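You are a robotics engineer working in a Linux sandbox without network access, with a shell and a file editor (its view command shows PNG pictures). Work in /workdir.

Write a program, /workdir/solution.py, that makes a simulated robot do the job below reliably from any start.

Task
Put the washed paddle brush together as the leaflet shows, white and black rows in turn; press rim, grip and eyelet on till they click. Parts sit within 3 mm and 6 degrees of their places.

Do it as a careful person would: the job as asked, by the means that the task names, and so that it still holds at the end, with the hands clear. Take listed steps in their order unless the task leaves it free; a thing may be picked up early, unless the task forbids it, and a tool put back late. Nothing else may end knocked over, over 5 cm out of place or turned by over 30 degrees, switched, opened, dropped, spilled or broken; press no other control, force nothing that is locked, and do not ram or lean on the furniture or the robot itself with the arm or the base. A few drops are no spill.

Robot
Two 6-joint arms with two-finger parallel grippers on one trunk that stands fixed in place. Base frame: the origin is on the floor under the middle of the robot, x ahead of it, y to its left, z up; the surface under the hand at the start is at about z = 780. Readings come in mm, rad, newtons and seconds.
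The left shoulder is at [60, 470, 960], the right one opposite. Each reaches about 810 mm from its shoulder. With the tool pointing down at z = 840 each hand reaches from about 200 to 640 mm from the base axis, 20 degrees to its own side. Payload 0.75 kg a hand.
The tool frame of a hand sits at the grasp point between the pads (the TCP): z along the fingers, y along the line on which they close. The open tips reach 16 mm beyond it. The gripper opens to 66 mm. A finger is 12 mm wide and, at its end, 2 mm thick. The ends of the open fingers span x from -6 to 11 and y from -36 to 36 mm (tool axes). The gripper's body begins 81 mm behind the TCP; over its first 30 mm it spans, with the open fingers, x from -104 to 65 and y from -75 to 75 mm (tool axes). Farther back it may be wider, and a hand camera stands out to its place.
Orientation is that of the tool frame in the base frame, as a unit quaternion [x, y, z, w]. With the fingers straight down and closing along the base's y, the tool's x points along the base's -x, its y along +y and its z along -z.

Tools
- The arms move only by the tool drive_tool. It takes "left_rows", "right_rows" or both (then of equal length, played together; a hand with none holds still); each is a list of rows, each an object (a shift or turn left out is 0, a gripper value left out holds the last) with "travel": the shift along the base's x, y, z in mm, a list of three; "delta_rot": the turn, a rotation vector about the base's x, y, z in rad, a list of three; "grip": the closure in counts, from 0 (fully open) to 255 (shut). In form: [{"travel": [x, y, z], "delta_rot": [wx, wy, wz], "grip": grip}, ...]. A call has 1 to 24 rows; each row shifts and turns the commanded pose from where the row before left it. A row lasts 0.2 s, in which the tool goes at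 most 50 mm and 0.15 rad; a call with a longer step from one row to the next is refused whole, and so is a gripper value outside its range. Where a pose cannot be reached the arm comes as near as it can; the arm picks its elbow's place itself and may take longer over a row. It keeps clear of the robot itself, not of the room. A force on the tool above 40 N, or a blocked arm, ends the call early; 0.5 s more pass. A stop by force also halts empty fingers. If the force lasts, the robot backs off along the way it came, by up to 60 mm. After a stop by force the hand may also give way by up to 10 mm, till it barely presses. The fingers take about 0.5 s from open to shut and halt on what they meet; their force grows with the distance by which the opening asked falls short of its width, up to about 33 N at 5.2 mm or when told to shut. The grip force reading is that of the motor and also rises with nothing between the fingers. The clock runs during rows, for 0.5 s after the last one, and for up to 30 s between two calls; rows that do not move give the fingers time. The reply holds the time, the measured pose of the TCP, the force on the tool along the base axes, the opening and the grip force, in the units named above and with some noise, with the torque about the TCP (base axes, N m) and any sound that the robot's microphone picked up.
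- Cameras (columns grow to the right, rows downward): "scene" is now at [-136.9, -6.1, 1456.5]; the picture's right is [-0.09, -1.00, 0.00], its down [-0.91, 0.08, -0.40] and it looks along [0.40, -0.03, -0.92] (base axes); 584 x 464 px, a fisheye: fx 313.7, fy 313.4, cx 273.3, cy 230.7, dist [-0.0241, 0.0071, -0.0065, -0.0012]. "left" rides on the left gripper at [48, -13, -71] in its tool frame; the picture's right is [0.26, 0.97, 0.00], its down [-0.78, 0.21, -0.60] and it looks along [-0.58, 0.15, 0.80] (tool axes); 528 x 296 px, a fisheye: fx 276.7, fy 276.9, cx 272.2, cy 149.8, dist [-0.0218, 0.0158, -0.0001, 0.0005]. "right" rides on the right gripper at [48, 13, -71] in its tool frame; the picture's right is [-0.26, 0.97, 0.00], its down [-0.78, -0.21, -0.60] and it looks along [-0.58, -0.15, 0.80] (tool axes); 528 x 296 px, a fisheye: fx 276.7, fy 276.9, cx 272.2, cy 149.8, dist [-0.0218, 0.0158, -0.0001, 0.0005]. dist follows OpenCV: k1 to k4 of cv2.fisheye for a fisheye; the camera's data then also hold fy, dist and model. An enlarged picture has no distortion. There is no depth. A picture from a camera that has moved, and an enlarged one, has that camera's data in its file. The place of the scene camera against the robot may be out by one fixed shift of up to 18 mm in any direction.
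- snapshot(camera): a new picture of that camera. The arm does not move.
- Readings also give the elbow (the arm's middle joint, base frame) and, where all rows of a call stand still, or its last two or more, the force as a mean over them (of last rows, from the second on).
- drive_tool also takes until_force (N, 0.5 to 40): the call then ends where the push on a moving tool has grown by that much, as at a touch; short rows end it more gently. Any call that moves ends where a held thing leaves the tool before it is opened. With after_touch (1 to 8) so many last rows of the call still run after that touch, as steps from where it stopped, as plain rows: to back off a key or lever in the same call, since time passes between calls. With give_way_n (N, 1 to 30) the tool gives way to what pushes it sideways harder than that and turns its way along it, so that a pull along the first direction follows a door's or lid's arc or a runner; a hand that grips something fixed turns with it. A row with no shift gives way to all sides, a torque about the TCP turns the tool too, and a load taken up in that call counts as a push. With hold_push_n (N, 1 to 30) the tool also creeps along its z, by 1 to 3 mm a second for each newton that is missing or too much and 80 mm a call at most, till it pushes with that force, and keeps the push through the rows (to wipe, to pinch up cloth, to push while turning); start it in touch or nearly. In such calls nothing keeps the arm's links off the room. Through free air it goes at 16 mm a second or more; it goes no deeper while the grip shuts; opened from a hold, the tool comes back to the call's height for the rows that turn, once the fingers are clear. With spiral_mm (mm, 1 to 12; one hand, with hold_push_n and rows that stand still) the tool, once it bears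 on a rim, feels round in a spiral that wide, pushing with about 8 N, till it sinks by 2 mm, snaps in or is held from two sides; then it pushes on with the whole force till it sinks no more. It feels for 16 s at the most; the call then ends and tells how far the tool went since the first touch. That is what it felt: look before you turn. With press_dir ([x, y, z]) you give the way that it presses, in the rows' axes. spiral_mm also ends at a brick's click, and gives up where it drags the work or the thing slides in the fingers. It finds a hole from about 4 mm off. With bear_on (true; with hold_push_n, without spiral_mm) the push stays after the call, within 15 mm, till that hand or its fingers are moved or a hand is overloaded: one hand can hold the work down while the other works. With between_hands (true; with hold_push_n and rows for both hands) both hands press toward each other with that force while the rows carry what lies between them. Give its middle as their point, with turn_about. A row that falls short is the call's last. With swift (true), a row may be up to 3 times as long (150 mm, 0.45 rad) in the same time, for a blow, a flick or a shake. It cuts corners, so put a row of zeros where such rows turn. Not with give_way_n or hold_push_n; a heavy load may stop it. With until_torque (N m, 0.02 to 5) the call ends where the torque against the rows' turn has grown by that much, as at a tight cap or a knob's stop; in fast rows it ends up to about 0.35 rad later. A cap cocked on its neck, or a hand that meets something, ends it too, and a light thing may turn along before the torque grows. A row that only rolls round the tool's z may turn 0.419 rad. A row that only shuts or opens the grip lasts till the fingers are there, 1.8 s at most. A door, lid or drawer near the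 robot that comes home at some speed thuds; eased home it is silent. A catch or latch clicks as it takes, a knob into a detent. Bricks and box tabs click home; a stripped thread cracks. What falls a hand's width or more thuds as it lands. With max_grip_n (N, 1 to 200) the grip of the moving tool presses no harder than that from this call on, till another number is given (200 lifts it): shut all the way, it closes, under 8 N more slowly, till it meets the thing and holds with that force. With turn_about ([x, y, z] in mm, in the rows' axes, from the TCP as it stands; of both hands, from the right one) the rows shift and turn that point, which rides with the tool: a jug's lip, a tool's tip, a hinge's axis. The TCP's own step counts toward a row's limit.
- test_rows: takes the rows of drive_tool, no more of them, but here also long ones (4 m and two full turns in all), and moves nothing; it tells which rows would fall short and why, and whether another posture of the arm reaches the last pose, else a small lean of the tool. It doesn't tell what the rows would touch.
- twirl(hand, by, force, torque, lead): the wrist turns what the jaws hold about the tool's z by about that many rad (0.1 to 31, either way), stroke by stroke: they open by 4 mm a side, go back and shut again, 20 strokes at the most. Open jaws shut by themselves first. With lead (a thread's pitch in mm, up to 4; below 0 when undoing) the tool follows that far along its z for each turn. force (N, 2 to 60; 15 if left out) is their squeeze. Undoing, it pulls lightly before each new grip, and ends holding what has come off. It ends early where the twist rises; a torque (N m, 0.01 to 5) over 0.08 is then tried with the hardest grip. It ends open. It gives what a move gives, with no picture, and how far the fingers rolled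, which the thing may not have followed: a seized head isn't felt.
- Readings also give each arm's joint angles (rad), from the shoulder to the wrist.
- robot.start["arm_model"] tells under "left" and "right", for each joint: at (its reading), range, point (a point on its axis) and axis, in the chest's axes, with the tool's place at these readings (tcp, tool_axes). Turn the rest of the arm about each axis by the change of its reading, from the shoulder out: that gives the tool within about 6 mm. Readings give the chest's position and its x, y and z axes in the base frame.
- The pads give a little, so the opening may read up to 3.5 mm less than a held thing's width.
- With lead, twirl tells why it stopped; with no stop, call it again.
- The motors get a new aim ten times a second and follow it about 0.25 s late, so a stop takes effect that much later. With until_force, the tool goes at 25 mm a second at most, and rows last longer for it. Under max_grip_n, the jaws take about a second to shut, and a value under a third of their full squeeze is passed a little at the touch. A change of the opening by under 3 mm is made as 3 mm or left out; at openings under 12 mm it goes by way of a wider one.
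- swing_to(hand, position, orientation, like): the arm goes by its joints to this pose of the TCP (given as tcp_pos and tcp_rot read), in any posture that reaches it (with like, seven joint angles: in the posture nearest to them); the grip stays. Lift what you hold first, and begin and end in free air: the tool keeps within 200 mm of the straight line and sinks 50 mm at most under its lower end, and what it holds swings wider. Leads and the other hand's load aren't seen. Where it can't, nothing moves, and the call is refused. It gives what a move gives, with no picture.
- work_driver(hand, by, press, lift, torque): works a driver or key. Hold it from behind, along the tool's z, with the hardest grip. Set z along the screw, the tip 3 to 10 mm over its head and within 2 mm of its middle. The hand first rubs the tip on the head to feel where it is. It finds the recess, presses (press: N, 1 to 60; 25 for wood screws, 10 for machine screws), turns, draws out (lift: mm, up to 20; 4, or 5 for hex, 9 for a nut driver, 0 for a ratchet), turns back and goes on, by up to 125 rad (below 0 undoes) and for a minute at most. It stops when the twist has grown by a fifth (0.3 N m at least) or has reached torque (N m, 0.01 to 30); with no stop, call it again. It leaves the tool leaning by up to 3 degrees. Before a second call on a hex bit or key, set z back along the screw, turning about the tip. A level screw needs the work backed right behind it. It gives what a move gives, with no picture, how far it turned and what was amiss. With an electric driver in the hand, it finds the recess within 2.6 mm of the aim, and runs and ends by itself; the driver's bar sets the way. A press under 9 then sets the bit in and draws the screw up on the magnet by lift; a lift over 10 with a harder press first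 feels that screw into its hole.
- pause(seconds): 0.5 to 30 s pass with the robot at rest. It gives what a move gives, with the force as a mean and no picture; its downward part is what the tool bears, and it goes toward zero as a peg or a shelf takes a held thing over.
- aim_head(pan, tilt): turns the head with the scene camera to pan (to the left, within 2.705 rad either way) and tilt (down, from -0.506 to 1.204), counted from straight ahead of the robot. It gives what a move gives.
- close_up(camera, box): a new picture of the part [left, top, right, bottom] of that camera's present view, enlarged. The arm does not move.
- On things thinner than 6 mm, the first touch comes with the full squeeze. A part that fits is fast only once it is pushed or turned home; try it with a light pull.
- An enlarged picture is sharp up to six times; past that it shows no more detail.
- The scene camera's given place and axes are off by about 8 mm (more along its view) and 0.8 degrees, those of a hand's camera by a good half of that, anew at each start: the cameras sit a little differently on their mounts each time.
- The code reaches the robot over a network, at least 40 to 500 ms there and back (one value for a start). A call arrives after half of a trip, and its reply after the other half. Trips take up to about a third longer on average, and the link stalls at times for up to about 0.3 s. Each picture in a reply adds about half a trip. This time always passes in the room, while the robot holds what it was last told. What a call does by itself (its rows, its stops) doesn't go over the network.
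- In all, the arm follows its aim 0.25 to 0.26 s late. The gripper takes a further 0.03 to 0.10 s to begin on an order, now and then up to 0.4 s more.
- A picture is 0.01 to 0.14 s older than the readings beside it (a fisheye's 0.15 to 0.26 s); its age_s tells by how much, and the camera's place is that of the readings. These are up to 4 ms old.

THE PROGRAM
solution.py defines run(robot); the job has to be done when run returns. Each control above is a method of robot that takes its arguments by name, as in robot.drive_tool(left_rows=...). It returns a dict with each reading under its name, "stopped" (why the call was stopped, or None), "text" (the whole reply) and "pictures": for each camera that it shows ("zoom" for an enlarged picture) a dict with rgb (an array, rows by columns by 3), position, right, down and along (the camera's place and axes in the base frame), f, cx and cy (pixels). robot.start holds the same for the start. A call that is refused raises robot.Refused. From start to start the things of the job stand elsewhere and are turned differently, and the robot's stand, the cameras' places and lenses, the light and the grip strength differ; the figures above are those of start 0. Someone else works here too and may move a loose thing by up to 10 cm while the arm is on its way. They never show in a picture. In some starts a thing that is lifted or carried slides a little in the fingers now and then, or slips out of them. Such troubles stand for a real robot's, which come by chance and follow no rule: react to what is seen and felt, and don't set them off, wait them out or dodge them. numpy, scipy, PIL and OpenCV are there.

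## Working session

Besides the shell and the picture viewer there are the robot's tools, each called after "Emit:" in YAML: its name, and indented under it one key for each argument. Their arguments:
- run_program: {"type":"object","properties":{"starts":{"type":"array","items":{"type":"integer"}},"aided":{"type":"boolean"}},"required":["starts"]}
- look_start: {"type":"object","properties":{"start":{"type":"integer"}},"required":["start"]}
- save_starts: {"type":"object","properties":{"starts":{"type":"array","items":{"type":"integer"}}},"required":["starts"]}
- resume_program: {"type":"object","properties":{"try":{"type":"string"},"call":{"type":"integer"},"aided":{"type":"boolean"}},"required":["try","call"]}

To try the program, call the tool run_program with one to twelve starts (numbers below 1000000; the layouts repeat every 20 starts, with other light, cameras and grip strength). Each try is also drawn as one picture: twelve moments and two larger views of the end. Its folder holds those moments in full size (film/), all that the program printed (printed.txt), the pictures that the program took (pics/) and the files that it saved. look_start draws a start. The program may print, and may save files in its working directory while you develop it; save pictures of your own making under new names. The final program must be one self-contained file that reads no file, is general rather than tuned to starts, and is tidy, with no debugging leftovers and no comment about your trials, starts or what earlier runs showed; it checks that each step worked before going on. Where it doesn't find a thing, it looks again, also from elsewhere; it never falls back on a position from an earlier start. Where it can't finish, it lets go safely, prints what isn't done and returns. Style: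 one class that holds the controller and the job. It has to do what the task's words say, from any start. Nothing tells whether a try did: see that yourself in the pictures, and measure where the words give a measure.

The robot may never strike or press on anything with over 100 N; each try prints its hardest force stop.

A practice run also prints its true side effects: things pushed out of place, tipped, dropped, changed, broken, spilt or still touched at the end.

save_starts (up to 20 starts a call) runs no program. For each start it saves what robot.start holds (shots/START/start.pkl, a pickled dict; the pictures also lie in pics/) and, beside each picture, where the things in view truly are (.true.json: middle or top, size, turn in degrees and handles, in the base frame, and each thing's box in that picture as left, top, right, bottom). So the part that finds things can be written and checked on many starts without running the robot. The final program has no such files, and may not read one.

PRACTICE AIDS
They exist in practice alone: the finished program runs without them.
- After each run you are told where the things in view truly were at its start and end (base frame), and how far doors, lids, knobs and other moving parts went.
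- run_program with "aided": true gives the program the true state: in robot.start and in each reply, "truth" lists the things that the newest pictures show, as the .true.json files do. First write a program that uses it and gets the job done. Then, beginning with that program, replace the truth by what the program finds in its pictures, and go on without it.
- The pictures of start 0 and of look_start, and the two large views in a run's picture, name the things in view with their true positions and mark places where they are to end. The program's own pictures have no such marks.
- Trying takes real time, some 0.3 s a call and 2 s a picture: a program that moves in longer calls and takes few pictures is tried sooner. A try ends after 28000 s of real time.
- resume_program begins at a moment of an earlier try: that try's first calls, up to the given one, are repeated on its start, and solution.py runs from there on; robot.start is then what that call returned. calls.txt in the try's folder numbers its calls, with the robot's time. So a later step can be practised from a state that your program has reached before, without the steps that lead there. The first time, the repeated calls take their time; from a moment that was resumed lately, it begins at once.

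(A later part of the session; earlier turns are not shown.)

```bash
cd /workdir; cat src/e_parts.py; cat src/f_ctl.py
```

```text
# ---------------------------------------------------------------- how the parts are held and where they go

DOWN = frame(pitch=180)
ENDS, ALL_ROUND = (0, 180), range(0, 360, 30)
CLICK_TRAVEL = 1.3


def tool_pose(yaw, back, height, lean):
    """The tool with its tips at a height over the origin, set back towards its camera, and leaning away from it."""
    lift = 4 * abs(np.sin(np.radians(lean)))
    return frame(yaw=yaw) @ frame(-back, 0, height + lift) @ DOWN @ frame(pitch=lean) @ frame(*-TIP)


def grasp_table(places, yaws, height, ideal_lean=5):
    """Tool poses in a part's frame, with their widths and costs. A place is x, set-back, width and cost."""
    rows = [(frame(x) @ tool_pose(yaw, back, height, lean), width,
             cost + ((lean - ideal_lean) / (30 if lean > ideal_lean else 22)) ** 2)
            for x, back, width, cost in places for yaw in yaws for lean in range(-40, 41, 10)]
    poses, widths, costs = map(np.array, zip(*rows))
    return SimpleNamespace(poses=poses, widths=widths, costs=costs)


def make_thing(name, shape, grasps=None, home=None, yaws=ENDS, depth=0.0, presses=None, slack=1.0):
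    """A thing on the table. It goes home in the brush's frame at any of the yaws, entering depth above that."""
    return SimpleNamespace(
        name=name, shape=shape, grasps=grasps, presses=presses, depth=depth, slack=slack,
        seats=None if home is None else np.array([home @ frame(yaw=yaw) for yaw in yaws]),
        pose=None, level=None, host=None, seat=None, seen_by=None, absent=[],
        shunned=None if grasps is None else np.zeros(len(grasps.costs)))


def make_body():
    places = [(-72, 0, 23, 0), (-25, 0, 58, 1), (30, 0, 58, 3), (-120, 0, 27, 3), (-155, 0, 27, 5)]
    return make_thing("body", body_shape(), grasp_table(places, ENDS, 2))


def make_parts():
    """The parts in the leaflet's order."""
    cushion = make_thing("cushion", cushion_shape(), grasp_table([(0, 15, 50, 0), (0, 33, 50, 2)], ENDS, 4.5),
                         frame(z=4), depth=3)
    rows = [make_thing(f"row {slot + 1}", row_shape(slot % 2 == 0), grasp_table([(0, 0, 34, 0)], (90, -90), 12.5, 12),
                       frame(SLOTS[slot], 0, 7.5, 90), depth=6.5, slack=2) for slot in (0, 2, 4, 6, 1, 3, 5)]
    rim = make_thing("rim", rim_shape(), grasp_table([(0, 10, 58, 0), (0, 30, 58, 2)], ENDS, 3), frame(z=7),
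                     depth=7, presses=grasp_table([(0, 0, 45, 0), (0, 18, 45, 3)], ENDS, 10, 0))
    grip = make_thing("grip", grip_shape(), grasp_table([(0, 0, 15, 0), (0, 18, 15, 1.5)], ENDS, 5.5),
                      frame(GROOVE_X, 0, 6.7), depth=4.3,
                      presses=grasp_table([(0, 0, 0, 0), (0, 12, 0, 3)], ALL_ROUND, 11.7, 0))
    eyelet = make_thing("eyelet", eyelet_shape(), grasp_table([(0, 0, 17.5, 0)], ALL_ROUND, 10.6, 10),
                        frame(HOLE_X, 0, 1), ALL_ROUND, depth=10,
                        presses=grasp_table([(0, 0, 8, 0)], ALL_ROUND, 15.5, 0))
    return [cushion, *rows, rim, grip, eyelet]


def opening_for(width):
    return np.minimum(width + np.where(width < 30, 16, 13), 66)


def corners_of(thing):
    return apply(thing.pose, thing.shape.corners)


def middle_of(thing):
    return corners_of(thing).mean(0)


def radius_of(thing):
    return norm(thing.shape.corners[:, :2] - thing.shape.corners[:, :2].mean(0), axis=1).max()


def footprint(thing):
    """A thing's outline in the cells of the table's map."""
    return cv2.convexHull((corners_of(thing)[:, 1::-1] - AREA[::-1]).astype(np.int32))


def distance_to(thing, points):
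    """How far points are from a thing, up to 10 mm."""
    local, distance = apply(inv(thing.pose), points), np.full(points.shape[:-1], 10.0)
    near = ((local > thing.shape.corners.min(0) - 10) & (local < thing.shape.corners.max(0) + [10, 10, 30])).all(-1)
    solids = thing.shape.solids
    distance[near] = (solids[..., :3] @ local[near].T + solids[..., 3:]).max(1).min(0).clip(max=10)
    return distance


def crowding(poses, widths, obstacles, floor):
    """The cost of having the hand at poses, shut to widths and opened from them, among obstacles on a floor."""
    def placed(points):
        return points @ poses[:, :3, :3].transpose(0, 2, 1) + poses[:, None, :3, 3]

    up, across, outer, side, wide = (values.ravel() for values in np.meshgrid(
        [0, 4, 9, 15, 24, 36], np.linspace(0, 1, 5), [0, 1], [-1, 1], [False, True]))
    gaps = np.where(wide, opening_for(widths)[:, None], widths[:, None])
    fingers = placed(np.stack(np.broadcast_arrays(
        across * (9.9 + 0.548 * up) - 1 - 0.37 * up,
        side * (gaps / 2 + 0.098 * up + outer * (1.7 + 0.351 * up)), 16 - up), -1))
    hand = placed(np.vstack([grid(np.linspace(-104, 65, 8), np.linspace(-75, 75, 7), -81),
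                             grid((30, 70), (-30, 0, 30), -62)]))
    room = np.minimum(fingers[..., 2].min(1) - floor + 2, hand[..., 2].min(1) - floor - 10)
    for thing in obstacles:
        room = np.minimum(room, np.minimum(distance_to(thing, fingers).min(1), 2 * distance_to(thing, hand).min(1) - 12))
    heights = hand[..., 2] - floor
    overhang = (hand[..., 0] - 0.7 * heights).max(1) - poses[:, 0, 3]
    cost = 6 * np.exp(-room.clip(min=-3) / 1.5) + 0.05 * (48 - heights.min(1)).clip(min=0)
    return np.where(room > -3, cost + 0.02 * (overhang - 30).clip(min=0), np.inf)


# ---------------------------------------------------------------- the controller and the job

CRUISE = 78.0
MOVE_COST = 3.0

# Tolerances of a move and spreads of a look: three shifts in mm and three turns in rad.
FINE = np.array([0.3, 0.3, 1.6, 0.022, 0.022, 0.008])
MEDIUM = np.array([0.7, 0.7, 0.7, 0.025, 0.025, 0.015])
ROUGH = np.array([3.0, 3.0, 6.0, 0.09, 0.09, 0.07])
LOOSE = np.array([2.4, 2.4, 1.2, 0.01, 0.01, 0.02])
NEAR = np.array([1.2, 1.2, 0.7, 0.006, 0.006, 0.01])
TIGHT = np.array([0.4, 0.4, 0.4, 0.004, 0.004, 0.003])
IN_HAND = np.array([1.2, 1.2, 1.0, 0.025, 0.025, 0.02])
SLID = np.array([3.0, 3.0, 3.0, 0.12, 0.12, 0.1])


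class Trouble(Exception):
    """A step did not work. If a thing was missed, the trouble names it."""

    def __init__(self, message, missing=None):
        super().__init__(message)
        self.missing = missing


class BrushAssembler:
    def __init__(self, robot):
        self.robot, self.reply = robot, robot.start
        self.arms = [make_arm(robot.start, name) for name in ("left", "right")]
        self.body, self.rack, self.parts = make_body(), make_thing("rack", rack_shape()), make_parts()
        self.clicks = 0
        self.resting = False
        self.scene_shift = np.zeros(3)
        self.bare = None

    @property
    def things(self):
        """All that lies about: the parts that are fitted have become one with the body."""
        return [thing for thing in (self.body, self.rack, *self.parts) if thing.pose is not None]

    def move_thing(self, thing, pose):
        thing.pose = pose
        for other in self.things:
            if other.host is thing:
                other.pose = pose @ other.seat

    def neighbours(self, thing, margin):
        return [other for other in self.things if other is not thing and
                norm(middle_of(other) - middle_of(thing)) < radius_of(other) + radius_of(thing) + margin]

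    # ------------------------------------------------------------ readings and moves

    def call(self, control, **arguments):
        """Uses a control, keeping its readings and counting the clicks that it hears."""
        reply = getattr(self.robot, control)(**arguments)
        if "left_tcp_pos" in reply:
            self.reply, self.resting = reply, control == "pause"
        heard = [line for line in reply["text"].splitlines() if line.startswith("heard")]
        self.clicks += any("snap" in line or "click" in line for line in heard)
        return reply

    def rest(self):
        """The joints creep on for a moment after a move, and a picture is older than its readings."""
        if not self.resting:
            self.call("pause", seconds=0.6)

    def joints(self, arm):
        return np.array(self.reply[arm.name + "_joint angles"])[JOINTS] * arm.signs

    def gap(self, arm):
        return self.reply[arm.name + "_finger_gap"]

    def pose(self, arm):
        return tool_at(arm, self.joints(arm), self.reply[arm.name + "_tcp_pos"], arm.bias)

    def set_aim(self, arm, aim):
        """Commands these joint angles exactly."""
        pose = forward(arm, aim)
        self.call("swing_to", hand=arm.name, position=pose[:3, 3].tolist(),
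                  orientation=Rotation.from_matrix(pose[:3, :3]).as_quat().tolist(),
                  like=np.insert(aim * arm.signs, 2, 0).tolist())
        arm.aim = self.joints(arm) if self.reply["stopped"] else aim

    def drive(self, arm, aims, gap=None):
        """Plays a series of commanded joint angles. False if the call was stopped."""
        rows, last = [], forward(arm, arm.aim)
        shut = {} if gap is None else {"grip": int(np.clip(round(255 - gap * 3.86), 0, 255))}
        for aim in aims:
            pose = forward(arm, aim)
            step = pose_error(last, pose)
            count = int(max(norm(step[:3]) / 49, norm(step[3:]) / 0.148)) + 1
            rows += [{"travel": (step[:3] / count).tolist(), "delta_rot": (step[3:] / count).tolist(), **shut}] * count
            last = pose
        for first in range(0, len(rows), 24):
            self.call("drive_tool", **{arm.name + "_rows": rows[first:first + 24]})
            if self.reply["stopped"]:
                arm.aim = self.joints(arm)
                return False
        arm.aim = aims[-1]
        return True

    def path_aims(self, arm, goals, stride):
        """The commands for straight moves, and the joint angles at their end."""
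        q, aims = self.joints(arm), []
        for goal in goals:
            for point in straight_path(arm, q, goal, stride):
                heading = np.clip((point - q) / 0.001, -1, 1)
                if not aims:
                    aims.append(command(arm, q, 0.8 * heading))
                aims.append(command(arm, point, heading))
                q = point
        return aims

    def solve(self, arm, pose):
        q = inverse(arm, pose)
        if q is None:
            raise Trouble("a pose is out of reach")
        return q - arm.bias

    def travel(self, arm, *poses, stride=42, gap=None):
        """Straight moves through free air."""
        if not self.drive(arm, self.path_aims(arm, [self.solve(arm, pose) for pose in poses], stride), gap):
            raise Trouble("a move was stopped: " + self.reply["stopped"])

    def come_to_rest(self, arm, goal, used):
        """Backs the used joints off and runs them up to the goal, while the others stay."""
        still = command(arm, self.joints(arm), 0)
        self.set_aim(arm, np.where(used, command(arm, goal - APPROACH * RUN_UP, -APPROACH), still))
        self.set_aim(arm, np.where(used, command(arm, goal, APPROACH) + arm.lead, still))
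        self.rest()
        arm.lead = np.clip(arm.lead + 0.25 * used * (goal - self.joints(arm)), -0.008, 0.008)

    def arrive(self, arm, pose):
        """Comes down onto a pose with all joints."""
        goal = self.solve(arm, pose)
        if not self.drive(arm, self.path_aims(arm, [goal - APPROACH * RUN_UP], 10)):
            raise Trouble("a move was stopped: " + self.reply["stopped"])
        self.set_aim(arm, command(arm, goal, APPROACH) + arm.lead)

    def settle(self, arm, goal, point, tolerance, hover=0.0, tries=12):
        """Brings a point of the tool onto its place in the goal, or so far above that the shoulder alone drops it there."""
        self.rest()
        for attempt in range(tries + 1):
            q, pose = self.joints(arm), self.pose(arm) @ frame(*point)
            slopes, error = jacobian(arm, q + arm.bias, pose[:3, 3]), pose_error(pose, goal @ frame(*point))
            if hover:
                slant = slopes[:, 1] / slopes[2, 1] * (np.arange(6) != 2)
                slopes, error = slopes - np.outer(slant, slopes[2]), error - slant * error[2]
                error[2] += hover
            error, slopes = error / tolerance, slopes / tolerance[:, None]
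            if norm(error) < 1.3 + 0.08 * attempt or attempt == tries:
                return attempt
            step, used = joint_step(slopes, error)
            self.come_to_rest(arm, q + step, used)

    def sink(self, arm, height, point):
        """Lowers a point of the tool to a height by the shoulder alone, which only presses lightly if it is blocked."""
        q, place = self.joints(arm), apply(self.pose(arm), point)
        shoulder, elbow = np.eye(6)[1:3]
        step = shoulder * (height - place[2]) / jacobian(arm, q + arm.bias, place)[2, 1]
        self.drive(arm, [command(arm, q + step * share, shoulder + brace * elbow) + shoulder * arm.lead
                         for share, brace in ((0.2, 0), (0.4, 0), (0.6, 0), (0.8, 0.4), (1, 0.7), (1, 0.7))])

    def press(self, arm, force, point):
        """Pushes straight down at a point of the tool, with the joints wound up in proportion."""
        q = self.joints(arm)
        slopes = jacobian(arm, q + arm.bias, apply(self.pose(arm), point))
        wind = -force * slopes[2] / STIFFNESS
        return self.drive(arm, [command(arm, q + wind * share, np.clip(wind / 0.01, -1, 1))
                                for share in (0.2, 0.4, 0.6, 0.8, 1, 1)])

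    def relax(self, arm):
        self.drive(arm, [command(arm, self.joints(arm), 0)] * 2)

    def set_gap(self, arm, gap):
        self.drive(arm, [command(arm, self.joints(arm), 0)], gap)

    def within_reach(self, arm, pose, height):
        """The pose raised to a height, and drawn towards the shoulder as far as the arm needs it."""
        pose = raised(pose, max(height - pose[2, 3], 0))
        inwards = frame(*unit((arm.shoulder - pose[:3, 3]) * [1, 1, 0]) * 5)
        for _ in range(12):
            if inverse(arm, pose) is not None:
                break
            pose = inwards @ pose
        return pose

    def rise(self, arm, height):
        """Straight up, slowly at first."""
        start = self.pose(arm)
        self.travel(arm, self.within_reach(arm, start, start[2, 3] + min(height, 12)), stride=4)
        if height > 12:
            self.travel(arm, self.within_reach(arm, start, start[2, 3] + height), stride=15)

    def go_to(self, arm, pose, gap=None):
        """To a pose by way of the cruising height, once the other arm is out of the way."""
        for other in self.arms:
            if other is not arm:
                self.park(other)
        self.cruise(arm, pose, gap)

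    def cruise(self, arm, pose, gap=None):
        start, height = self.pose(arm), TABLE + CRUISE
        up = [self.within_reach(arm, start, height)] if start[2, 3] < height - 10 else []
        over = [self.within_reach(arm, pose, height)] if pose[2, 3] < height - 10 else []
        arm.parked = False
        self.travel(arm, *up, *over, pose, stride=30 if arm.held else 42, gap=gap)

    def park(self, arm):
        if not arm.parked:
            pose = frame(280, np.copysign(450, arm.shoulder[1]), TABLE + 220) @ DOWN
            if arm.aim is not None:
                self.cruise(arm, pose)
            self.set_aim(arm, inverse(arm, pose))
            arm.parked = True

    # ------------------------------------------------------------ seeing with the hands

    def close_up(self, camera, lens, points):
        """An enlarged picture round points given in the camera's axes."""
        limit = np.array(lens["rgb"].shape[1::-1])
        where = fisheye_pixels(lens, points).clip(0, limit)
        low, high = np.maximum(where.min(0) - 10, 0), np.minimum(where.max(0) + 10, limit)
        reply = self.call("close_up", camera=camera, box=[int(value) for value in (*low, *high)])
        return make_view(reply["pictures"]["zoom"])

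    def find_fingers(self, arm):
        """Finds where the camera truly sits from its picture of the open fingers."""
        self.rest()
        fingers, prior = finger_shape(self.gap(arm)), inv(arm.given_mount)
        view = self.close_up(arm.name, arm.lens, apply(prior, fingers.edges[:, :3] * [1.5, 1.2, 1.3]))
        spread = np.array([5, 5, 5, 0.008, 0.008, 0.008])
        fit = max((fit_edges(view, fingers, prior, prior, spread, [], 5.0) for _ in range(3)),
                  key=lambda fit: fit.match)
        arm.mount = inv(fit.pose)
        return fit.match > 0.7

    def shoot(self, arm, thing, margin, within=np.inf):
        """A close-up of a thing, or of what of it lies within a distance of the tool."""
        self.rest()
        tool = self.pose(arm)
        if arm.held:
            arm.held.pose = tool @ arm.in_hand
        points = apply(thing.pose, thing.shape.edges[::2, :3])
        distance = norm(points - tool[:3, 3], axis=1)
        points = np.vstack([points[distance < max(within, distance.min() + 30)] + shift
                            for shift in grid((-margin, margin), (-margin, margin), 0)])
        if arm.held and within < np.inf:
            points = np.vstack([points, corners_of(arm.held)])
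        camera = tool @ arm.mount
        points = apply(inv(camera), points)
        seen = in_picture(arm.lens, points, -15)
        view = self.close_up(arm.name, arm.lens, points[seen] if seen.any() else points)
        view.pose = camera
        return view

    def screens(self, arm, view, thing):
        """What may hide a thing from a hand's camera, as solids in the camera's axes."""
        solids = [moved(inv(arm.mount), finger_shape(self.gap(arm)).solids, 0.6)]
        if thing is not arm.held:
            solids += [moved(inv(view.pose) @ other.pose, other.shape.solids, 0.4) for other in self.neighbours(thing, 40)
                       if other is arm.held or (other.host or other).seen_by is arm and other is not thing.host]
        return np.vstack(solids)

    def fit(self, arm, view, thing, spread, prior=None):
        """Fits a thing in a hand's picture near where it is thought to be."""
        shape, prior = thing.shape, thing.pose if prior is None else prior
        if thing is arm.held and shape.colour == "red":
            shape = squashed(shape, (self.gap(arm) + 0.4) / (2 * shape.corners[:, 1].max()))
        fit = locate(view, shape, inv(view.pose) @ prior, spread, self.screens(arm, view, thing))
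        fit.pose = view.pose @ fit.pose
        return fit

    def refit(self, arm, thing, spread):
        """Takes a picture, checks what the hand holds in it, and fits a thing that has been sighted."""
        view = self.shoot(arm, thing, spread[0] + 3, 180)
        if arm.held:
            self.check_held(arm, view)
        level = thing.level is not None and spread is not TIGHT
        return view, self.fit(arm, view, thing, spread, levelled(thing.pose, thing.level) if level else None)

    def look(self, arm, thing, spread):
        """Corrects the pose of a thing that has been sighted."""
        view, fit = self.refit(arm, thing, spread)
        if fit.share > 0.07:
            if fit.match < 0.42:
                thing.seen_by = None
                raise Trouble(f"the {thing.name} is not where it was")
            self.move_thing(thing, fit.pose)
        return view

    def approach(self, arm, thing, goal, height, gap=None):
        """Goes to a height over a pose in a thing's frame, and makes sure that the thing is still there."""
        self.go_to(arm, self.within_reach(arm, thing.pose @ goal, (thing.pose @ goal)[2, 3] + height), gap)
        fit = self.refit(arm, thing, LOOSE)[1]
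        if fit.share > 0.07 and (fit.match < 0.66 or norm(fit.pose[:3, 3] - thing.pose[:3, 3]) > 6):
            before = thing.pose
            self.sight(arm, thing, thing.pose @ goal)
            if norm(thing.pose[:3, 3] - before[:3, 3]) > 15:
                raise Trouble(f"the {thing.name} has moved")
            self.go_to(arm, self.within_reach(arm, thing.pose @ goal, (thing.pose @ goal)[2, 3] + height), gap)
        elif fit.share > 0.07:
            self.move_thing(thing, fit.pose)

    def holding(self, arm):
        return arm.held is not None and self.gap(arm) > arm.width - 5

    def check_held(self, arm, view=None):
        """Measures how the part sits between the fingers, in case it has slid."""
        part = arm.held
        if not self.holding(arm):
            raise Trouble(f"the {part.name} has left the fingers")
        fit = view and self.fit(arm, view, part, IN_HAND)
        if not fit or fit.match < arm.held_match - 0.12 or fit.share < 0.2:
            view = self.shoot(arm, part, 6)
            fit = max((self.fit(arm, view, part, spread) for spread in (IN_HAND, SLID)),
                      key=lambda fit: fit.match - 0.01 * norm(offset(part.pose, fit.pose)[:3]))
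            arm.held_match = fit.match
        if fit.match < 0.35:
            raise Trouble(f"the {part.name} sits askew in the fingers")
        part.pose, arm.in_hand = fit.pose, inv(self.pose(arm)) @ fit.pose

    def vantage(self, arm, thing, tool, height, reach):
        """A pose near the tool's next one from which the camera sees most of a thing and of the ground round it."""
        points = apply(thing.pose, thing.shape.edges[:, :3])[::len(thing.shape.edges) // 60]
        points += np.c_[RANDOM.uniform(-reach, reach, (len(points), 2)) * 0.6, np.zeros(len(points))]
        solids = finger_shape(self.gap(arm) if arm.held else 66).solids
        attitudes = [(0, tool[:3, :3])]
        if arm.held:
            solids = np.vstack([solids, moved(arm.in_hand, arm.held.shape.solids)])
        else:
            attitudes += [(0.1, tool_pose(yaw_of(tool) + 180, 0, 0, lean)[:3, :3]) for lean in (5, 25)]
        options = []
        for (cost, attitude), yaw, x, y, z in product(attitudes, range(-135, 181, 45), (-30, 10, 50, 110),
                                                      (0, -65, 65), (0, 40)):
            axes = spin(2, np.radians(yaw)) @ attitude
            tips = apply(frame(*middle_of(thing)[:2], TABLE + height, yaw_of(axes)), (x, y, z))
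            options.append((cost + abs(yaw) / 200 + abs(y) / 200 + (z + abs(x - 10)) / 120, compose(tips - axes @ TIP, axes)))
        costs, poses = map(np.array, zip(*options))
        costs = costs + 0.3 * strain(arm, poses) + 0.01 * (poses[:, 0, 3] - points[:, 0].max()).clip(min=0)
        best = np.inf, None
        for index in np.argsort(costs):
            if costs[index] >= best[0]:
                break
            local = apply(inv(poses[index]), points)
            seen = in_picture(arm.lens, apply(inv(arm.mount), local), 5) & ~hidden(local, arm.mount[:3, 3], solids)
            best = min(best, (costs[index] + 8 * (1 - seen.mean()), index))
        if best[1] is None:
            raise Trouble(f"the {thing.name} is too far to be looked at", thing)
        return poses[best[1]]

    def search(self, arm, view, thing, reach):
        """The best fit of a thing that lies in any way within reach of where it is thought to be."""
        centre, screens = np.r_[middle_of(thing)[:2], corners_of(thing)[:, 2].min()], self.screens(arm, view, thing)
        levels = (0,) if thing.seen_by is arm and thing.shape.colour else (-27, -13, 0, 8)
        found = [option for level in levels for option in
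                 candidates(view, thing.shape, centre + [0, 0, level], reach, screens)]
        found.sort(key=lambda option: -option[0])
        fits = [self.fit(arm, view, thing, ROUGH, like(thing.shape, pose, thing.pose)) for _, pose in found[:3]]
        return max(fits, key=lambda fit: fit.match * min(fit.share / 0.2, 1))

    def sight(self, arm, thing, tool):
        """Goes and finds a thing with the hand's camera; if it is not there, looks for it from higher up."""
        for height, reach in ((62, 40), (170, 130), (62, 25)):
            self.go_to(arm, self.vantage(arm, thing, tool, height, reach), None if arm.held else 66)
            view = self.shoot(arm, thing, reach)
            fit = self.search(arm, view, thing, reach)
            if fit.match > 0.55 and fit.share > 0.15:
                self.adopt(arm, view, thing, fit.pose)
                if reach < 100:
                    return
            elif reach != 40:
                break
        raise Trouble(f"the {thing.name} was not found", thing)

    def adopt(self, arm, view, thing, pose):
        """Takes over a sighting, with what it tells about the things close by."""
        others = [other for other in self.neighbours(thing, 15) if other is not arm.held and not other.host]
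        shift = apply(pose, thing.shape.corners).mean(0) - middle_of(thing)
        self.place(arm, thing, pose)
        for other in [] if arm.held else others:
            if other.seen_by is not arm:
                prior = frame(*shift) @ other.pose if norm(shift) < 45 else other.pose
                fit = self.fit(arm, view, other, ROUGH * [2, 2, 1, 1, 1, 1], prior)
                if fit.match > 0.6 and fit.share > 0.25:
                    self.move_thing(other, fit.pose)

    def place(self, arm, thing, pose):
        self.move_thing(thing, pose)
        thing.seen_by = arm
        thing.level = pose[2, 3] if thing in (self.body, self.rack) and tilt_of(pose) < 2 else None

    def calibrate(self, arm):
        """Learns the bias of an arm's joints by looking at one level thing from all sides."""
        circle = np.array([tool_pose(yaw, 15, 58, lean) for lean in (-15, 5, 25) for yaw in range(0, 360, 15)])
        options = [self.rack, self.body] + [part for part in self.parts if part.name == "rim"]
        thing = max(options, key=lambda thing: (strain(arm, frame(*middle_of(thing)[:2], TABLE) @ circle) < 3).mean()
                    - 0.2 * (thing is self.body))
        surveyed = middle_of(thing)
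        self.sight(arm, thing, frame(*surveyed) @ tool_pose(0, 0, 0, 10))
        poses = frame(*middle_of(thing)[:2], TABLE) @ circle
        costs, rolls, leans = strain(arm, poses), postures(arm, poses)[0][:, 5], np.repeat([-1, 0, 1], 24)
        mount, sightings, guess = arm.mount, [], levelled(thing.pose, TABLE + 8 * (thing.name == "rim"))
        for count, roll in enumerate(np.linspace(-2.4, 2.4, 8) * (np.sign(self.joints(arm)[5]) or 1)):
            self.go_to(arm, poses[np.argmin(0.3 * costs + 2 * np.abs(rolls + roll) + leans * (-1) ** count)])
            view = self.shoot(arm, thing, 15)
            fit = self.fit(arm, view, thing, ROUGH * (2 if len(sightings) < 2 else 0.7))
            if fit.match > 0.66:
                sightings.append((self.joints(arm), self.reply[arm.name + "_tcp_pos"], inv(view.pose) @ fit.pose))
                arm.bias, arm.mount, pose, errors = fit_arm(arm, mount, sightings, guess)
                self.place(arm, thing, pose)
        if len(sightings) < 5 or np.sum(errors < 5) < 5:
            arm.bias, arm.mount, thing.seen_by = np.zeros(6), mount, None
            return False
        shift = (middle_of(thing) - surveyed) * [1, 1, 0]
        if norm(shift) < 45:
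            self.scene_shift = self.scene_shift + shift
            for other in self.things:
                if other.seen_by is None and not other.host:
                    self.move_thing(other, frame(*shift) @ other.pose)
        return True
```

```bash
cd /workdir; cat src/g_job.py; cat dev/debug.py
```

```text
    # ------------------------------------------------------------ the view from the head

    def overview(self):
        """The whole table as one sharp picture, seen straight down from the scene camera."""
        for arm in self.arms:
            self.park(arm)
        self.call("aim_head", pan=0.0, tilt=0.8)
        lens = self.call("snapshot", camera="scene")["pictures"]["scene"]
        into = inv(camera_pose(lens))
        return mosaic([self.close_up("scene", lens, apply(into, grid((x, x + 350), (y, y + 350), TABLE)))
                       for x in (AREA[0], AREA[0] + 350) for y in AREA[1] + np.array([0, 350, 700])])

    def survey(self, things):
        self.overview()

    # ------------------------------------------------------------ planning

    def free_spots(self, thing):
        """Poses on the bare table with room for a thing and for the fingers."""
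        yaws = range(0, thing.shape.period or 1, 15)
        turned = np.array([frame(yaw=yaw) for yaw in yaws])
        places = grid(AREA[0] + np.arange(0, 600, 16), AREA[1] + np.arange(0, 1050, 16), TABLE)
        room = self.bare.copy()
        for other in self.things:
            if other is not thing and not other.host:
                cv2.fillConvexPoly(room, footprint(other), 0)
        room = cv2.distanceTransform(room, cv2.DIST_L2, 5)
        places = places[room[tuple((places[:, :2] - AREA).astype(int).T)] > 25]
        spots = np.tile(turned, (len(places), 1, 1))
        spots[:, :3, 3] = np.repeat(places, len(turned), 0)
        rim = thing.shape.edges[:, :3][::len(thing.shape.edges) // 60]
        cells = rim @ spots[:, :2, :3].transpose(0, 2, 1) + spots[:, None, :2, 3] - AREA
        clear = sample(room, cells[..., ::-1], cv2.BORDER_CONSTANT).min(1)
        return spots[clear > 20], 2 * np.exp(-(clear[clear > 20] - 20) / 8)

    def reach_costs(self, poses):
        return np.array([strain(arm, poses) for arm in self.arms])

    def table_costs(self, thing):
        """Free spots, and the cost of holding a thing there by arm, spot and grasp."""
        (spots, tightness), grasps = self.free_spots(thing), thing.grasps
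        costs = grasps.costs + crowding(grasps.poses, grasps.widths, [], 0)
        return spots, costs + tightness[:, None] + self.reach_costs(spots[:, None] @ grasps.poses)

    def seat_costs(self, part, body_poses):
        """The cost of setting a part in, by arm, pose of the body, seat and grasp."""
        brush, costs = SimpleNamespace(shape=self.body.shape, pose=np.eye(4)), []
        for seat in part.seats:
            poses = seat @ part.grasps.poses
            facing = 0 if part.name[:3] in ("row", "rim", "eye") else poses[:, 0, 0] < 0
            costs.append(facing + crowding(raised(poses, 1), part.grasps.widths, [brush], 0)
                         + self.reach_costs(body_poses[:, None] @ poses))
        return part.grasps.costs + np.stack(costs, 2)

    def supply(self, thing, ferry=True):
        """By arm and grasp, the least cost of getting a thing into the hand, and the first move to that end.

        A move is an arm, a grasp, and the spot where the thing is set down to be taken anew, if any.
        """
        grasps, floor = thing.grasps, min(TABLE, corners_of(thing)[:, 2].min())
        poses = thing.pose @ grasps.poses
        leans = np.degrees(np.arccos(-poses[:, 2, 2].clip(-1, 1)))
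        direct = (crowding(poses, grasps.widths, self.neighbours(thing, 120), floor) + (leans / 40) ** 2
                  + np.where(leans < 55, thing.shunned, np.inf) + self.reach_costs(poses))
        ferried = np.full(direct.shape, np.inf)
        if ferry and not thing.host:
            spots, there = self.table_costs(thing)
            bring = direct[:, None] + there
            onward = bring.min((0, 2))[:, None] + MOVE_COST + there - grasps.costs
            ferried = onward.min(1, initial=np.inf)

        def first_move(side, index):
            if direct[side, index] <= ferried[side, index]:
                return self.arms[side], index, None
            spot = onward[side, :, index].argmin()
            side, index = np.unravel_index(bring[:, spot].argmin(), direct.shape)
            return self.arms[side], index, spots[spot]

        return np.minimum(direct, ferried), first_move

    def plan(self, thing, goal_costs):
        """The cost of getting a thing to a goal that costs so much by arm and grasp, and the first move."""
        for ferry in (False, True):
            costs, first_move = self.supply(thing, ferry)
            total = costs + goal_costs
            if total.min() < MOVE_COST + 2:
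                break
        return total.min(), first_move(*np.unravel_index(total.argmin(), total.shape))

    def work_spot(self, parts):
        """Where the body lies best for these parts, the first of which can't wait. None if it may stay."""
        spots, there = self.table_costs(self.body)
        moving = MOVE_COST + (self.supply(self.body)[0][:, None] + there).min((0, 2))
        keep = np.argsort(moving)[:min(np.isfinite(moving).sum(), 4000)]
        spots, total = np.concatenate([[self.body.pose], spots[keep]]), np.r_[0, moving[keep]]
        for part in parts:
            costs = (self.supply(part)[0][:, None, None] + self.seat_costs(part, spots)).min((0, 2, 3))
            total += np.minimum(costs, 1000 if part is parts[0] else 25)
            keep = np.argsort(total)[:1500]
            spots, total = spots[keep], total[keep]
        return None if np.allclose(spots[0], self.body.pose) else spots[0]

    # ------------------------------------------------------------ picking up and setting down

    def take(self, thing, goal_costs, target=None):
        """Picks a thing up for a goal, ferrying it first if need be. Gives the arm, or None if there is no way.

        The target is looked at beforehand, while the hand is empty.
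        """
        guide = thing.host or thing
        for _ in range(12):
            cost, (arm, index, spot) = self.plan(thing, goal_costs())
            if cost > 40:
                if thing.host or thing.seen_by:
                    return None
                arm = min(self.arms, key=lambda arm: norm(middle_of(thing) - arm.shoulder))
                self.sight(arm, guide, levelled(thing.pose) @ tool_pose(0, 0, 0, 10))
            elif target and spot is None and target.seen_by is not arm:
                self.sight(arm, target, target.pose @ tool_pose(0, 0, 0, 10))
            elif guide.seen_by is not arm:
                self.sight(arm, guide, thing.pose @ thing.grasps.poses[index])
            else:
                self.pick(arm, thing, index)
                if spot is None:
                    arm.index = index
                    return arm
                self.put(arm, spot)
        raise Trouble(f"no grasp for the {thing.name} was found")

    def pick(self, arm, thing, index):
        guide, grasp, width = thing.host or thing, thing.grasps.poses[index], thing.grasps.widths[index]
        above = max(corners_of(thing)[:, 2].max() - apply(thing.pose @ grasp, TIP)[2], 0) + 7
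        self.approach(arm, guide, inv(guide.pose) @ thing.pose @ grasp, above + 22, opening_for(width))
        similar = norm(thing.grasps.poses[:, :3, 1] - grasp[:3, 1], axis=1) < 0.3
        thing.shunned = thing.shunned + similar * 0.5 + (np.arange(len(similar)) == index)
        self.travel(arm, raised(thing.pose @ grasp, above), stride=15)
        self.arrive(arm, raised(thing.pose @ grasp, 0.5))
        for _ in range(3):
            self.settle(arm, thing.pose @ grasp, TIP, MEDIUM, tries=5)
            self.look(arm, guide, NEAR)
            miss = offset(thing.pose @ grasp @ frame(*TIP), self.pose(arm) @ frame(*TIP))[:3]
            if norm(miss) < 1.6:
                break
        if norm(miss) > 3:
            guide.seen_by = None
            raise Trouble(f"the fingers do not get down to the {thing.name}")

        in_hand = inv(self.pose(arm)) @ thing.pose
        self.set_gap(arm, 0)
        if not width - 5 < self.gap(arm) < width + 2:
            self.set_gap(arm, opening_for(width))
            guide.seen_by = None
            raise Trouble(f"the fingers did not close on the {thing.name}")
        arm.held, arm.in_hand, arm.width, arm.origin = thing, in_hand, width, (thing.host, thing.seat, thing.pose)
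        thing.host, thing.shunned = None, thing.shunned * 0.5
        self.rise(arm, 42)
        self.check_held(arm)

    def let_go(self, arm):
        thing = arm.held
        thing.pose, thing.seen_by, thing.level = self.pose(arm) @ arm.in_hand, None, None
        arm.held = None
        self.set_gap(arm, opening_for(arm.width))
        self.rise(arm, 30)

    def put(self, arm, spot):
        """Sets what the hand holds down on the table."""
        self.go_to(arm, self.within_reach(arm, spot @ inv(arm.in_hand), (spot @ inv(arm.in_hand))[2, 3] + 30))
        self.check_held(arm)
        goal = spot @ inv(arm.in_hand)
        self.arrive(arm, raised(goal, 7))
        height = apply(goal, TIP)[2]
        for depth in (2, 6, 10):
            self.sink(arm, height - depth, TIP)
            if apply(self.pose(arm), TIP)[2] > height - depth + 2:
                break
        self.let_go(arm)

    def insert(self, arm, host, seat):
        """Sets what the hand holds into a seat of the body or the rack, and lets go of it there."""
        part = arm.held

        def goal(height):
            return raised(host.pose @ seat, height) @ inv(arm.in_hand)

        def height_now():
            return offset(host.pose @ seat, self.pose(arm) @ arm.in_hand)[2]

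        if host.seen_by is not arm:
            self.sight(arm, host, goal(0))
        self.approach(arm, host, seat @ inv(arm.in_hand), 30)
        self.travel(arm, goal(part.depth + 11), stride=8)
        rest = CLICK_TRAVEL if part.presses else 0
        for attempt in range(5):
            dither = frame(*RANDOM.normal(0, 0.25 * attempt, 2))
            self.look(arm, host, LOOSE if attempt else NEAR)
            self.arrive(arm, goal(part.depth + 4))
            for tolerance in (2, 1):
                self.settle(arm, dither @ goal(part.depth - 0.5), arm.in_hand[:3, 3],
                            FINE * np.r_[np.full(2, max(tolerance, part.slack)), 1, 1, 1, part.slack], 3.5)
                if tolerance > part.slack:
                    self.look(arm, host, TIGHT)
            self.rest()
            self.sink(arm, (host.pose @ seat)[2, 3] + rest - 2, arm.in_hand[:3, 3])
            if not self.holding(arm) or height_now() < rest + 0.6 * (part.depth - rest):
                return self.let_go(arm)
            self.rise(arm, part.depth + 11 - height_now())
        raise Trouble(f"the {part.name} does not go in")

    # ------------------------------------------------------------ the job

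    def seat_error(self, arm, part):
        """Looks at a part that has been let go: its nearest seat, and how far it is from that."""
        view = self.look(arm, self.body, LOOSE)
        seat = min(part.seats, key=lambda seat: norm(offset(self.body.pose @ seat, part.pose)[3:]))
        prior = raised(self.body.pose @ seat, CLICK_TRAVEL if part.presses else 0)
        fit = self.fit(arm, view, part, np.array([1.5, 1.5, 1.5, 0.04, 0.04, 0.02]), prior)
        part.pose = fit.pose
        return seat, offset(prior, fit.pose), fit.match

    def press_home(self, arm, part, seat):
        """Presses on a part with the fingertips, harder each time, till it clicks."""
        poses = self.body.pose @ seat @ part.presses.poses
        turned = norm(poses[:, :3, 0] - self.pose(arm)[:3, 0], axis=1)
        brush = SimpleNamespace(shape=self.body.shape, pose=self.body.pose)
        index = np.argmin(part.presses.costs + strain(arm, poses) + turned
                          + crowding(poses, part.presses.widths, [brush], TABLE))

        def goal(height):
            return raised(self.body.pose @ seat @ part.presses.poses[index], CLICK_TRAVEL + height)

        clicks = self.clicks
        self.travel(arm, goal(28), stride=20, gap=part.presses.widths[index])
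        self.look(arm, self.body, NEAR)
        self.arrive(arm, goal(4))
        self.settle(arm, goal(0), TIP, MEDIUM * [1, 1, 2.5, 1, 1, 2], 3.5)
        self.sink(arm, apply(goal(-3), TIP)[2], TIP)
        for force in (14, 21, 27, 32, 36):
            if self.clicks > clicks:
                break
            self.press(arm, force, TIP)
        self.relax(arm)
        self.rise(arm, 30)

    def move_body(self, spot):
        """Takes the body to a spot, after clearing away what lies on it."""
        if self.body.seen_by is None:
            arm = min(self.arms, key=lambda arm: norm(middle_of(self.body) - arm.shoulder))
            self.sight(arm, self.body, self.body.pose @ tool_pose(90, 0, 0, 10))
        for part in self.parts:
            if not part.host and distance_to(self.body, apply(part.pose, part.shape.edges[:, :3])).min() < 2.5:
                arm = self.take(part, lambda: self.table_costs(part)[1].min(1, initial=np.inf))
                if arm:
                    spots, costs = self.table_costs(part)
                    self.put(arm, spots[costs[self.arms.index(arm), :, arm.index].argmin()])
                    return
        grasps = self.body.grasps
        arm = self.take(self.body, lambda: grasps.costs + crowding(grasps.poses, grasps.widths, [], 0)
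                        + self.reach_costs(spot @ grasps.poses))
        if arm is None:
            raise Trouble("the body cannot be moved")
        self.put(arm, spot)
        return True

    def arrange(self):
        for _ in range(4):
            spot = self.work_spot(self.parts)
            if spot is None or self.move_body(spot):
                return

    def fit_part(self, part):
        """One try at putting a part into the brush. True once it is in."""
        def goal_costs():
            return self.seat_costs(part, self.body.pose[None])[:, 0]

        arm = next((arm for arm in self.arms if arm.held is part), None)
        arm = arm or self.take(part, lambda: goal_costs().min(1), self.body)
        if arm is None:
            self.arrange()
            return False
        clicks = self.clicks
        self.insert(arm, self.body, part.seats[goal_costs()[self.arms.index(arm), :, arm.index].argmin()])
        for _ in range(3):
            seat, error, match = self.seat_error(arm, part)
            if part.presses and self.clicks > clicks or not part.presses and (
                    norm(error[:2]) < 2 and error[2] < 0.55 * part.depth and match > 0.3):
                self.body.shape = joined(self.body.shape, part.shape, seat, part.shape.colour is not None)
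                return True
            if not part.presses or norm(error[:2]) > 2 or error[2] > 2:
                break
            self.press_home(arm, part, seat)
        raise Trouble(f"the {part.name} is not in its place")

    def recover(self, trouble):
        """Gets the hands clear after a trouble, and looks for what is missing."""
        for arm in self.arms:
            arm.lead[:] = 0
            if arm.parked:
                continue
            if arm.held and not self.holding(arm):
                arm.held.pose = levelled(self.pose(arm) @ arm.in_hand)
                arm.held.seen_by, arm.held = None, None
            self.relax(arm)
            if self.pose(arm)[2, 3] < TABLE + CRUISE - 20:
                self.rise(arm, 25)
            if arm.held and (trouble.missing or arm.held is self.body):
                self.put_back(arm)
        if trouble.missing:
            trouble.missing.absent.append(middle_of(trouble.missing))
            self.survey([trouble.missing])

    def put_back(self, arm):
        part, (host, seat, pose) = arm.held, arm.origin
        if host:
            self.insert(arm, host, seat)
            part.host, part.pose = host, host.pose @ seat
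        else:
            self.put(arm, pose)

    def persist(self, step, tries):
        """Repeats a step till it says that it is done, recovering from what goes wrong."""
        trouble = None
        for _ in range(tries):
            try:
                if trouble:
                    self.recover(trouble)
                trouble = None
                if step():
                    return
            except Trouble as new:
                trouble = new
                self.note(new)
        raise trouble or Trouble("it cannot be reached")

    def note(self, trouble):
        print(f"{self.reply['time_s']:.0f} s: {trouble}")

    def assemble(self):
        for arm in self.arms:
            self.park(arm)
        for arm in self.arms:
            self.persist(lambda: self.find_fingers(arm), 3)
        self.survey([self.body, self.rack, *(part for part in self.parts if part.name[:3] != "row")])
        for arm in self.arms:
            self.persist(lambda: self.calibrate(arm), 4)
        self.persist(lambda: self.arrange() or True, 6)
        while self.parts:
            self.persist(lambda: self.fit_part(self.parts[0]), 8)
            self.parts.pop(0)
        for arm in self.arms:
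            self.park(arm)

import pickle as _pk, sys as _sys, traceback as _tb, time as _time
np.set_printoptions(suppress=True,linewidth=170,precision=1)
def fmt(o):return np.r_[o[:3],np.degrees(o[3:])]
def xyw(T):return '(%.0f %.0f %.0f y%.0f t%.0f)'%(*T[:3,3],yaw_of(T),tilt_of(T))
KEYS=(('brush body','body',frame(60.5)),('cushion','cushion',frame()),('brush rim','rim',frame()),('handle grip','grip',frame()),('eyelet','eyelet',frame()),('drying rack','rack',frame()))
class Dbg(BrushAssembler):
    def __init__(s,robot):
        s.log=open('log.txt','w');s.nview=0;s.nfit=0;s.fits=[];s.ncall=0;s.truth={};s.nsurvey=0;s.settles=[];s.moves=[]
        super().__init__(robot)
    def say(s,*a):print('%.0f'%s.reply['time_s'],*a,file=s.log,flush=True)
    def note(s,t):s.say('TROUBLE',t,'call',s.ncall);super().note(t)
    def call(s,c,**k):
        r=super().call(c,**k);s.ncall+=1
        for t in r.get('truth',[]):s.truth[t['name'] if 'row' not in t['name'] and 'hairb' not in t['name'] else (t['name'],round(t['centre'][1]/20))]=t
        extra=[l for l in r['text'].split('\n') if l.startswith('heard')]
        if extra or r['stopped']:s.say('   !',_sys._getframe(2).f_code.co_name,r['stopped'],extra)
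        return r
    def close_up(s,*a):
        v=super().close_up(*a);s.nview+=1;v.n=s.nview;cv2.imwrite('view%03d.jpg'%v.n,v.rgb[...,::-1],[1,95]);return v
    def settle(s,arm,goal,point,tol,hover=0.,**k):
        n=super().settle(arm,goal,point,tol,hover,**k);s.settles.append(n);s.say('   settle',n,fmt(pose_error(s.pose(arm)@frame(*point),goal@frame(*point))));return n
    def fit(s,arm,view,thing,spread,prior=None):
        global locate
        L=locate;got=[]
        def spy(*a,**kw):
            f=L(*a,**kw);got.append((a,f.pose.copy()));return f
        locate=spy
        try:fit=super().fit(arm,view,thing,spread,prior)
        finally:locate=L
        (v,sh,pr,sp,scr),T=got[-1];s.nfit+=1
        s.say('   fit',s.nfit,_sys._getframe(1).f_code.co_name[:5],thing.name,'%.2f %.2f'%(fit.match,fit.share),fmt(offset(thing.pose,fit.pose)))
        s.fits.append(dict(n=s.nfit,view=view.n,name=thing.name,f=v.f,centre=v.centre,cam=v.pose,shape=sh,prior=pr,spread=sp,screens=scr.astype('f4'),pose=T,match=fit.match,share=fit.share,q=s.joints(arm),bias=arm.bias.copy(),mount=arm.mount,arm=arm.name,tcp=s.reply[arm.name+'_tcp_pos'],held=arm.held and arm.held.name,who=_sys._getframe(1).f_code.co_name,time=s.reply['time_s']))
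        return fit
    def pick(s,arm,thing,i):
        G=thing.grasps.poses[i];s.say('PICK',arm.name,thing.name,xyw(thing.pose),'grasp',i,'lean',i%9*10-40,'stretch %.0f'%postures(arm,thing.pose@G)[1],'call',s.ncall)
        super().pick(arm,thing,i);s.say(' held',s.gap(arm),fmt(offset(inv(G),arm.in_hand)))
    def put(s,arm,spot):
        t=arm.held;s.say('PUT',t.name,xyw(spot));super().put(arm,spot);s.say(' put',fmt(offset(spot,t.pose)))
    def insert(s,arm,host,seat):
        s.say('INSERT',arm.held.name,xyw(host.pose),'stretch %.0f'%postures(arm,host.pose@seat@inv(arm.in_hand))[1],'call',s.ncall);s.target=host,seat;super().insert(arm,host,seat)
    def sink(s,arm,h,p):
        super().sink(arm,h,p);who=_sys._getframe(1).f_code.co_name
        s.say(' sunk',who,fmt(offset(s.target[0].pose@s.target[1],s.pose(arm)@arm.in_hand)) if who=='insert' else '%.1f'%(apply(s.pose(arm),p)[2]-h),s.reply[arm.name+'_ft_force'][2])
    def press(s,arm,f,p):
        a=apply(s.pose(arm),p);super().press(arm,f,p);s.say(' press',f,apply(s.pose(arm),p)-a,s.reply[arm.name+'_ft_force'])
    def seat_error(s,arm,part):
        r=super().seat_error(arm,part);s.say(' seat',part.name,fmt(r[1]),'%.2f'%r[2]);return r
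    def work_spot(s,parts):
        t=_time.time();r=super().work_spot(parts);s.say('SPOT',None if r is None else xyw(r),'%.0fs'%(_time.time()-t));return r
    def overview(s):
        v=super().overview();s.nsurvey+=1;cv2.imwrite('over%d.png'%s.nsurvey,v.rgb[...,::-1].round().astype('u1'));_pk.dump((v.f,v.centre,v.pose,s.truth),open('over%d.pkl'%s.nsurvey,'wb'));return v
    def calibrate(s,arm):
        r=super().calibrate(arm);s.say('CAL',arm.name,r,(arm.bias*1e3).round(),s.scene_shift,'call',s.ncall);return r
    def come_to_rest(s,arm,goal,used):
        q=s.joints(arm);super().come_to_rest(arm,goal,used);q1=s.joints(arm);s.moves.append((arm.name,q,goal,used,q1,arm.lead.copy()))
    def dump(s):_pk.dump((s.moves,s.fits),open('dump.pkl','wb'))
def from_truth(s,things,truth,noise):
    P={}
    for t in truth:
        if 'foot_top_z' not in t:continue
        T=frame(t['centre'][0],t['centre'][1],TABLE,t['yaw'])
        for key,name,loc in KEYS:
            if key in t['name']:P[name]=frame(*noise)@T@loc
        if 'board' in t['name']:board=t['centre']
    for t in things:
        if t.name in P:t.pose=P[t.name];t.seen_by=None
    if s.rack in things:
        for r,x in zip([p for p in s.parts if p.name[:3]=='row'],RACK_SLOTS):r.host=s.rack;r.seat=frame(x,0,11,90);r.pose=s.rack.pose@r.seat
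    if s.bare is None:
        s.bare=np.zeros(AREA_SIZE,'u1');X,Y=np.mgrid[:700,:1050]+AREA[:,None,None];x,y=board[:2]
        s.bare[(X>x-178)&(X<x+160)&(Y>y-115)&(Y<440)&~((abs(X-x)<125)&(abs(Y-y)<85))]=1
        for t in truth:
            if 'hairbrush' in t['name']:s.bare[(abs(X-t['centre'][0])<120)&(abs(Y-t['centre'][1])<40)]=0
class Aided(Dbg):
    def survey(s,things):
        s.overview();from_truth(s,things,s.truth.values(),(8,-10)+s.scene_shift[:2]);s.say('SURVEY',[t.name+xyw(t.pose) for t in things])
def run(robot):
    b=(Aided if 'truth' in robot.start else Dbg)(robot)
    try:b.assemble();print('done',np.mean(b.settles).round(1))
    except Exception: b.say(_tb.format_exc());print(_tb.format_exc()[-160:])
    b.dump()
```

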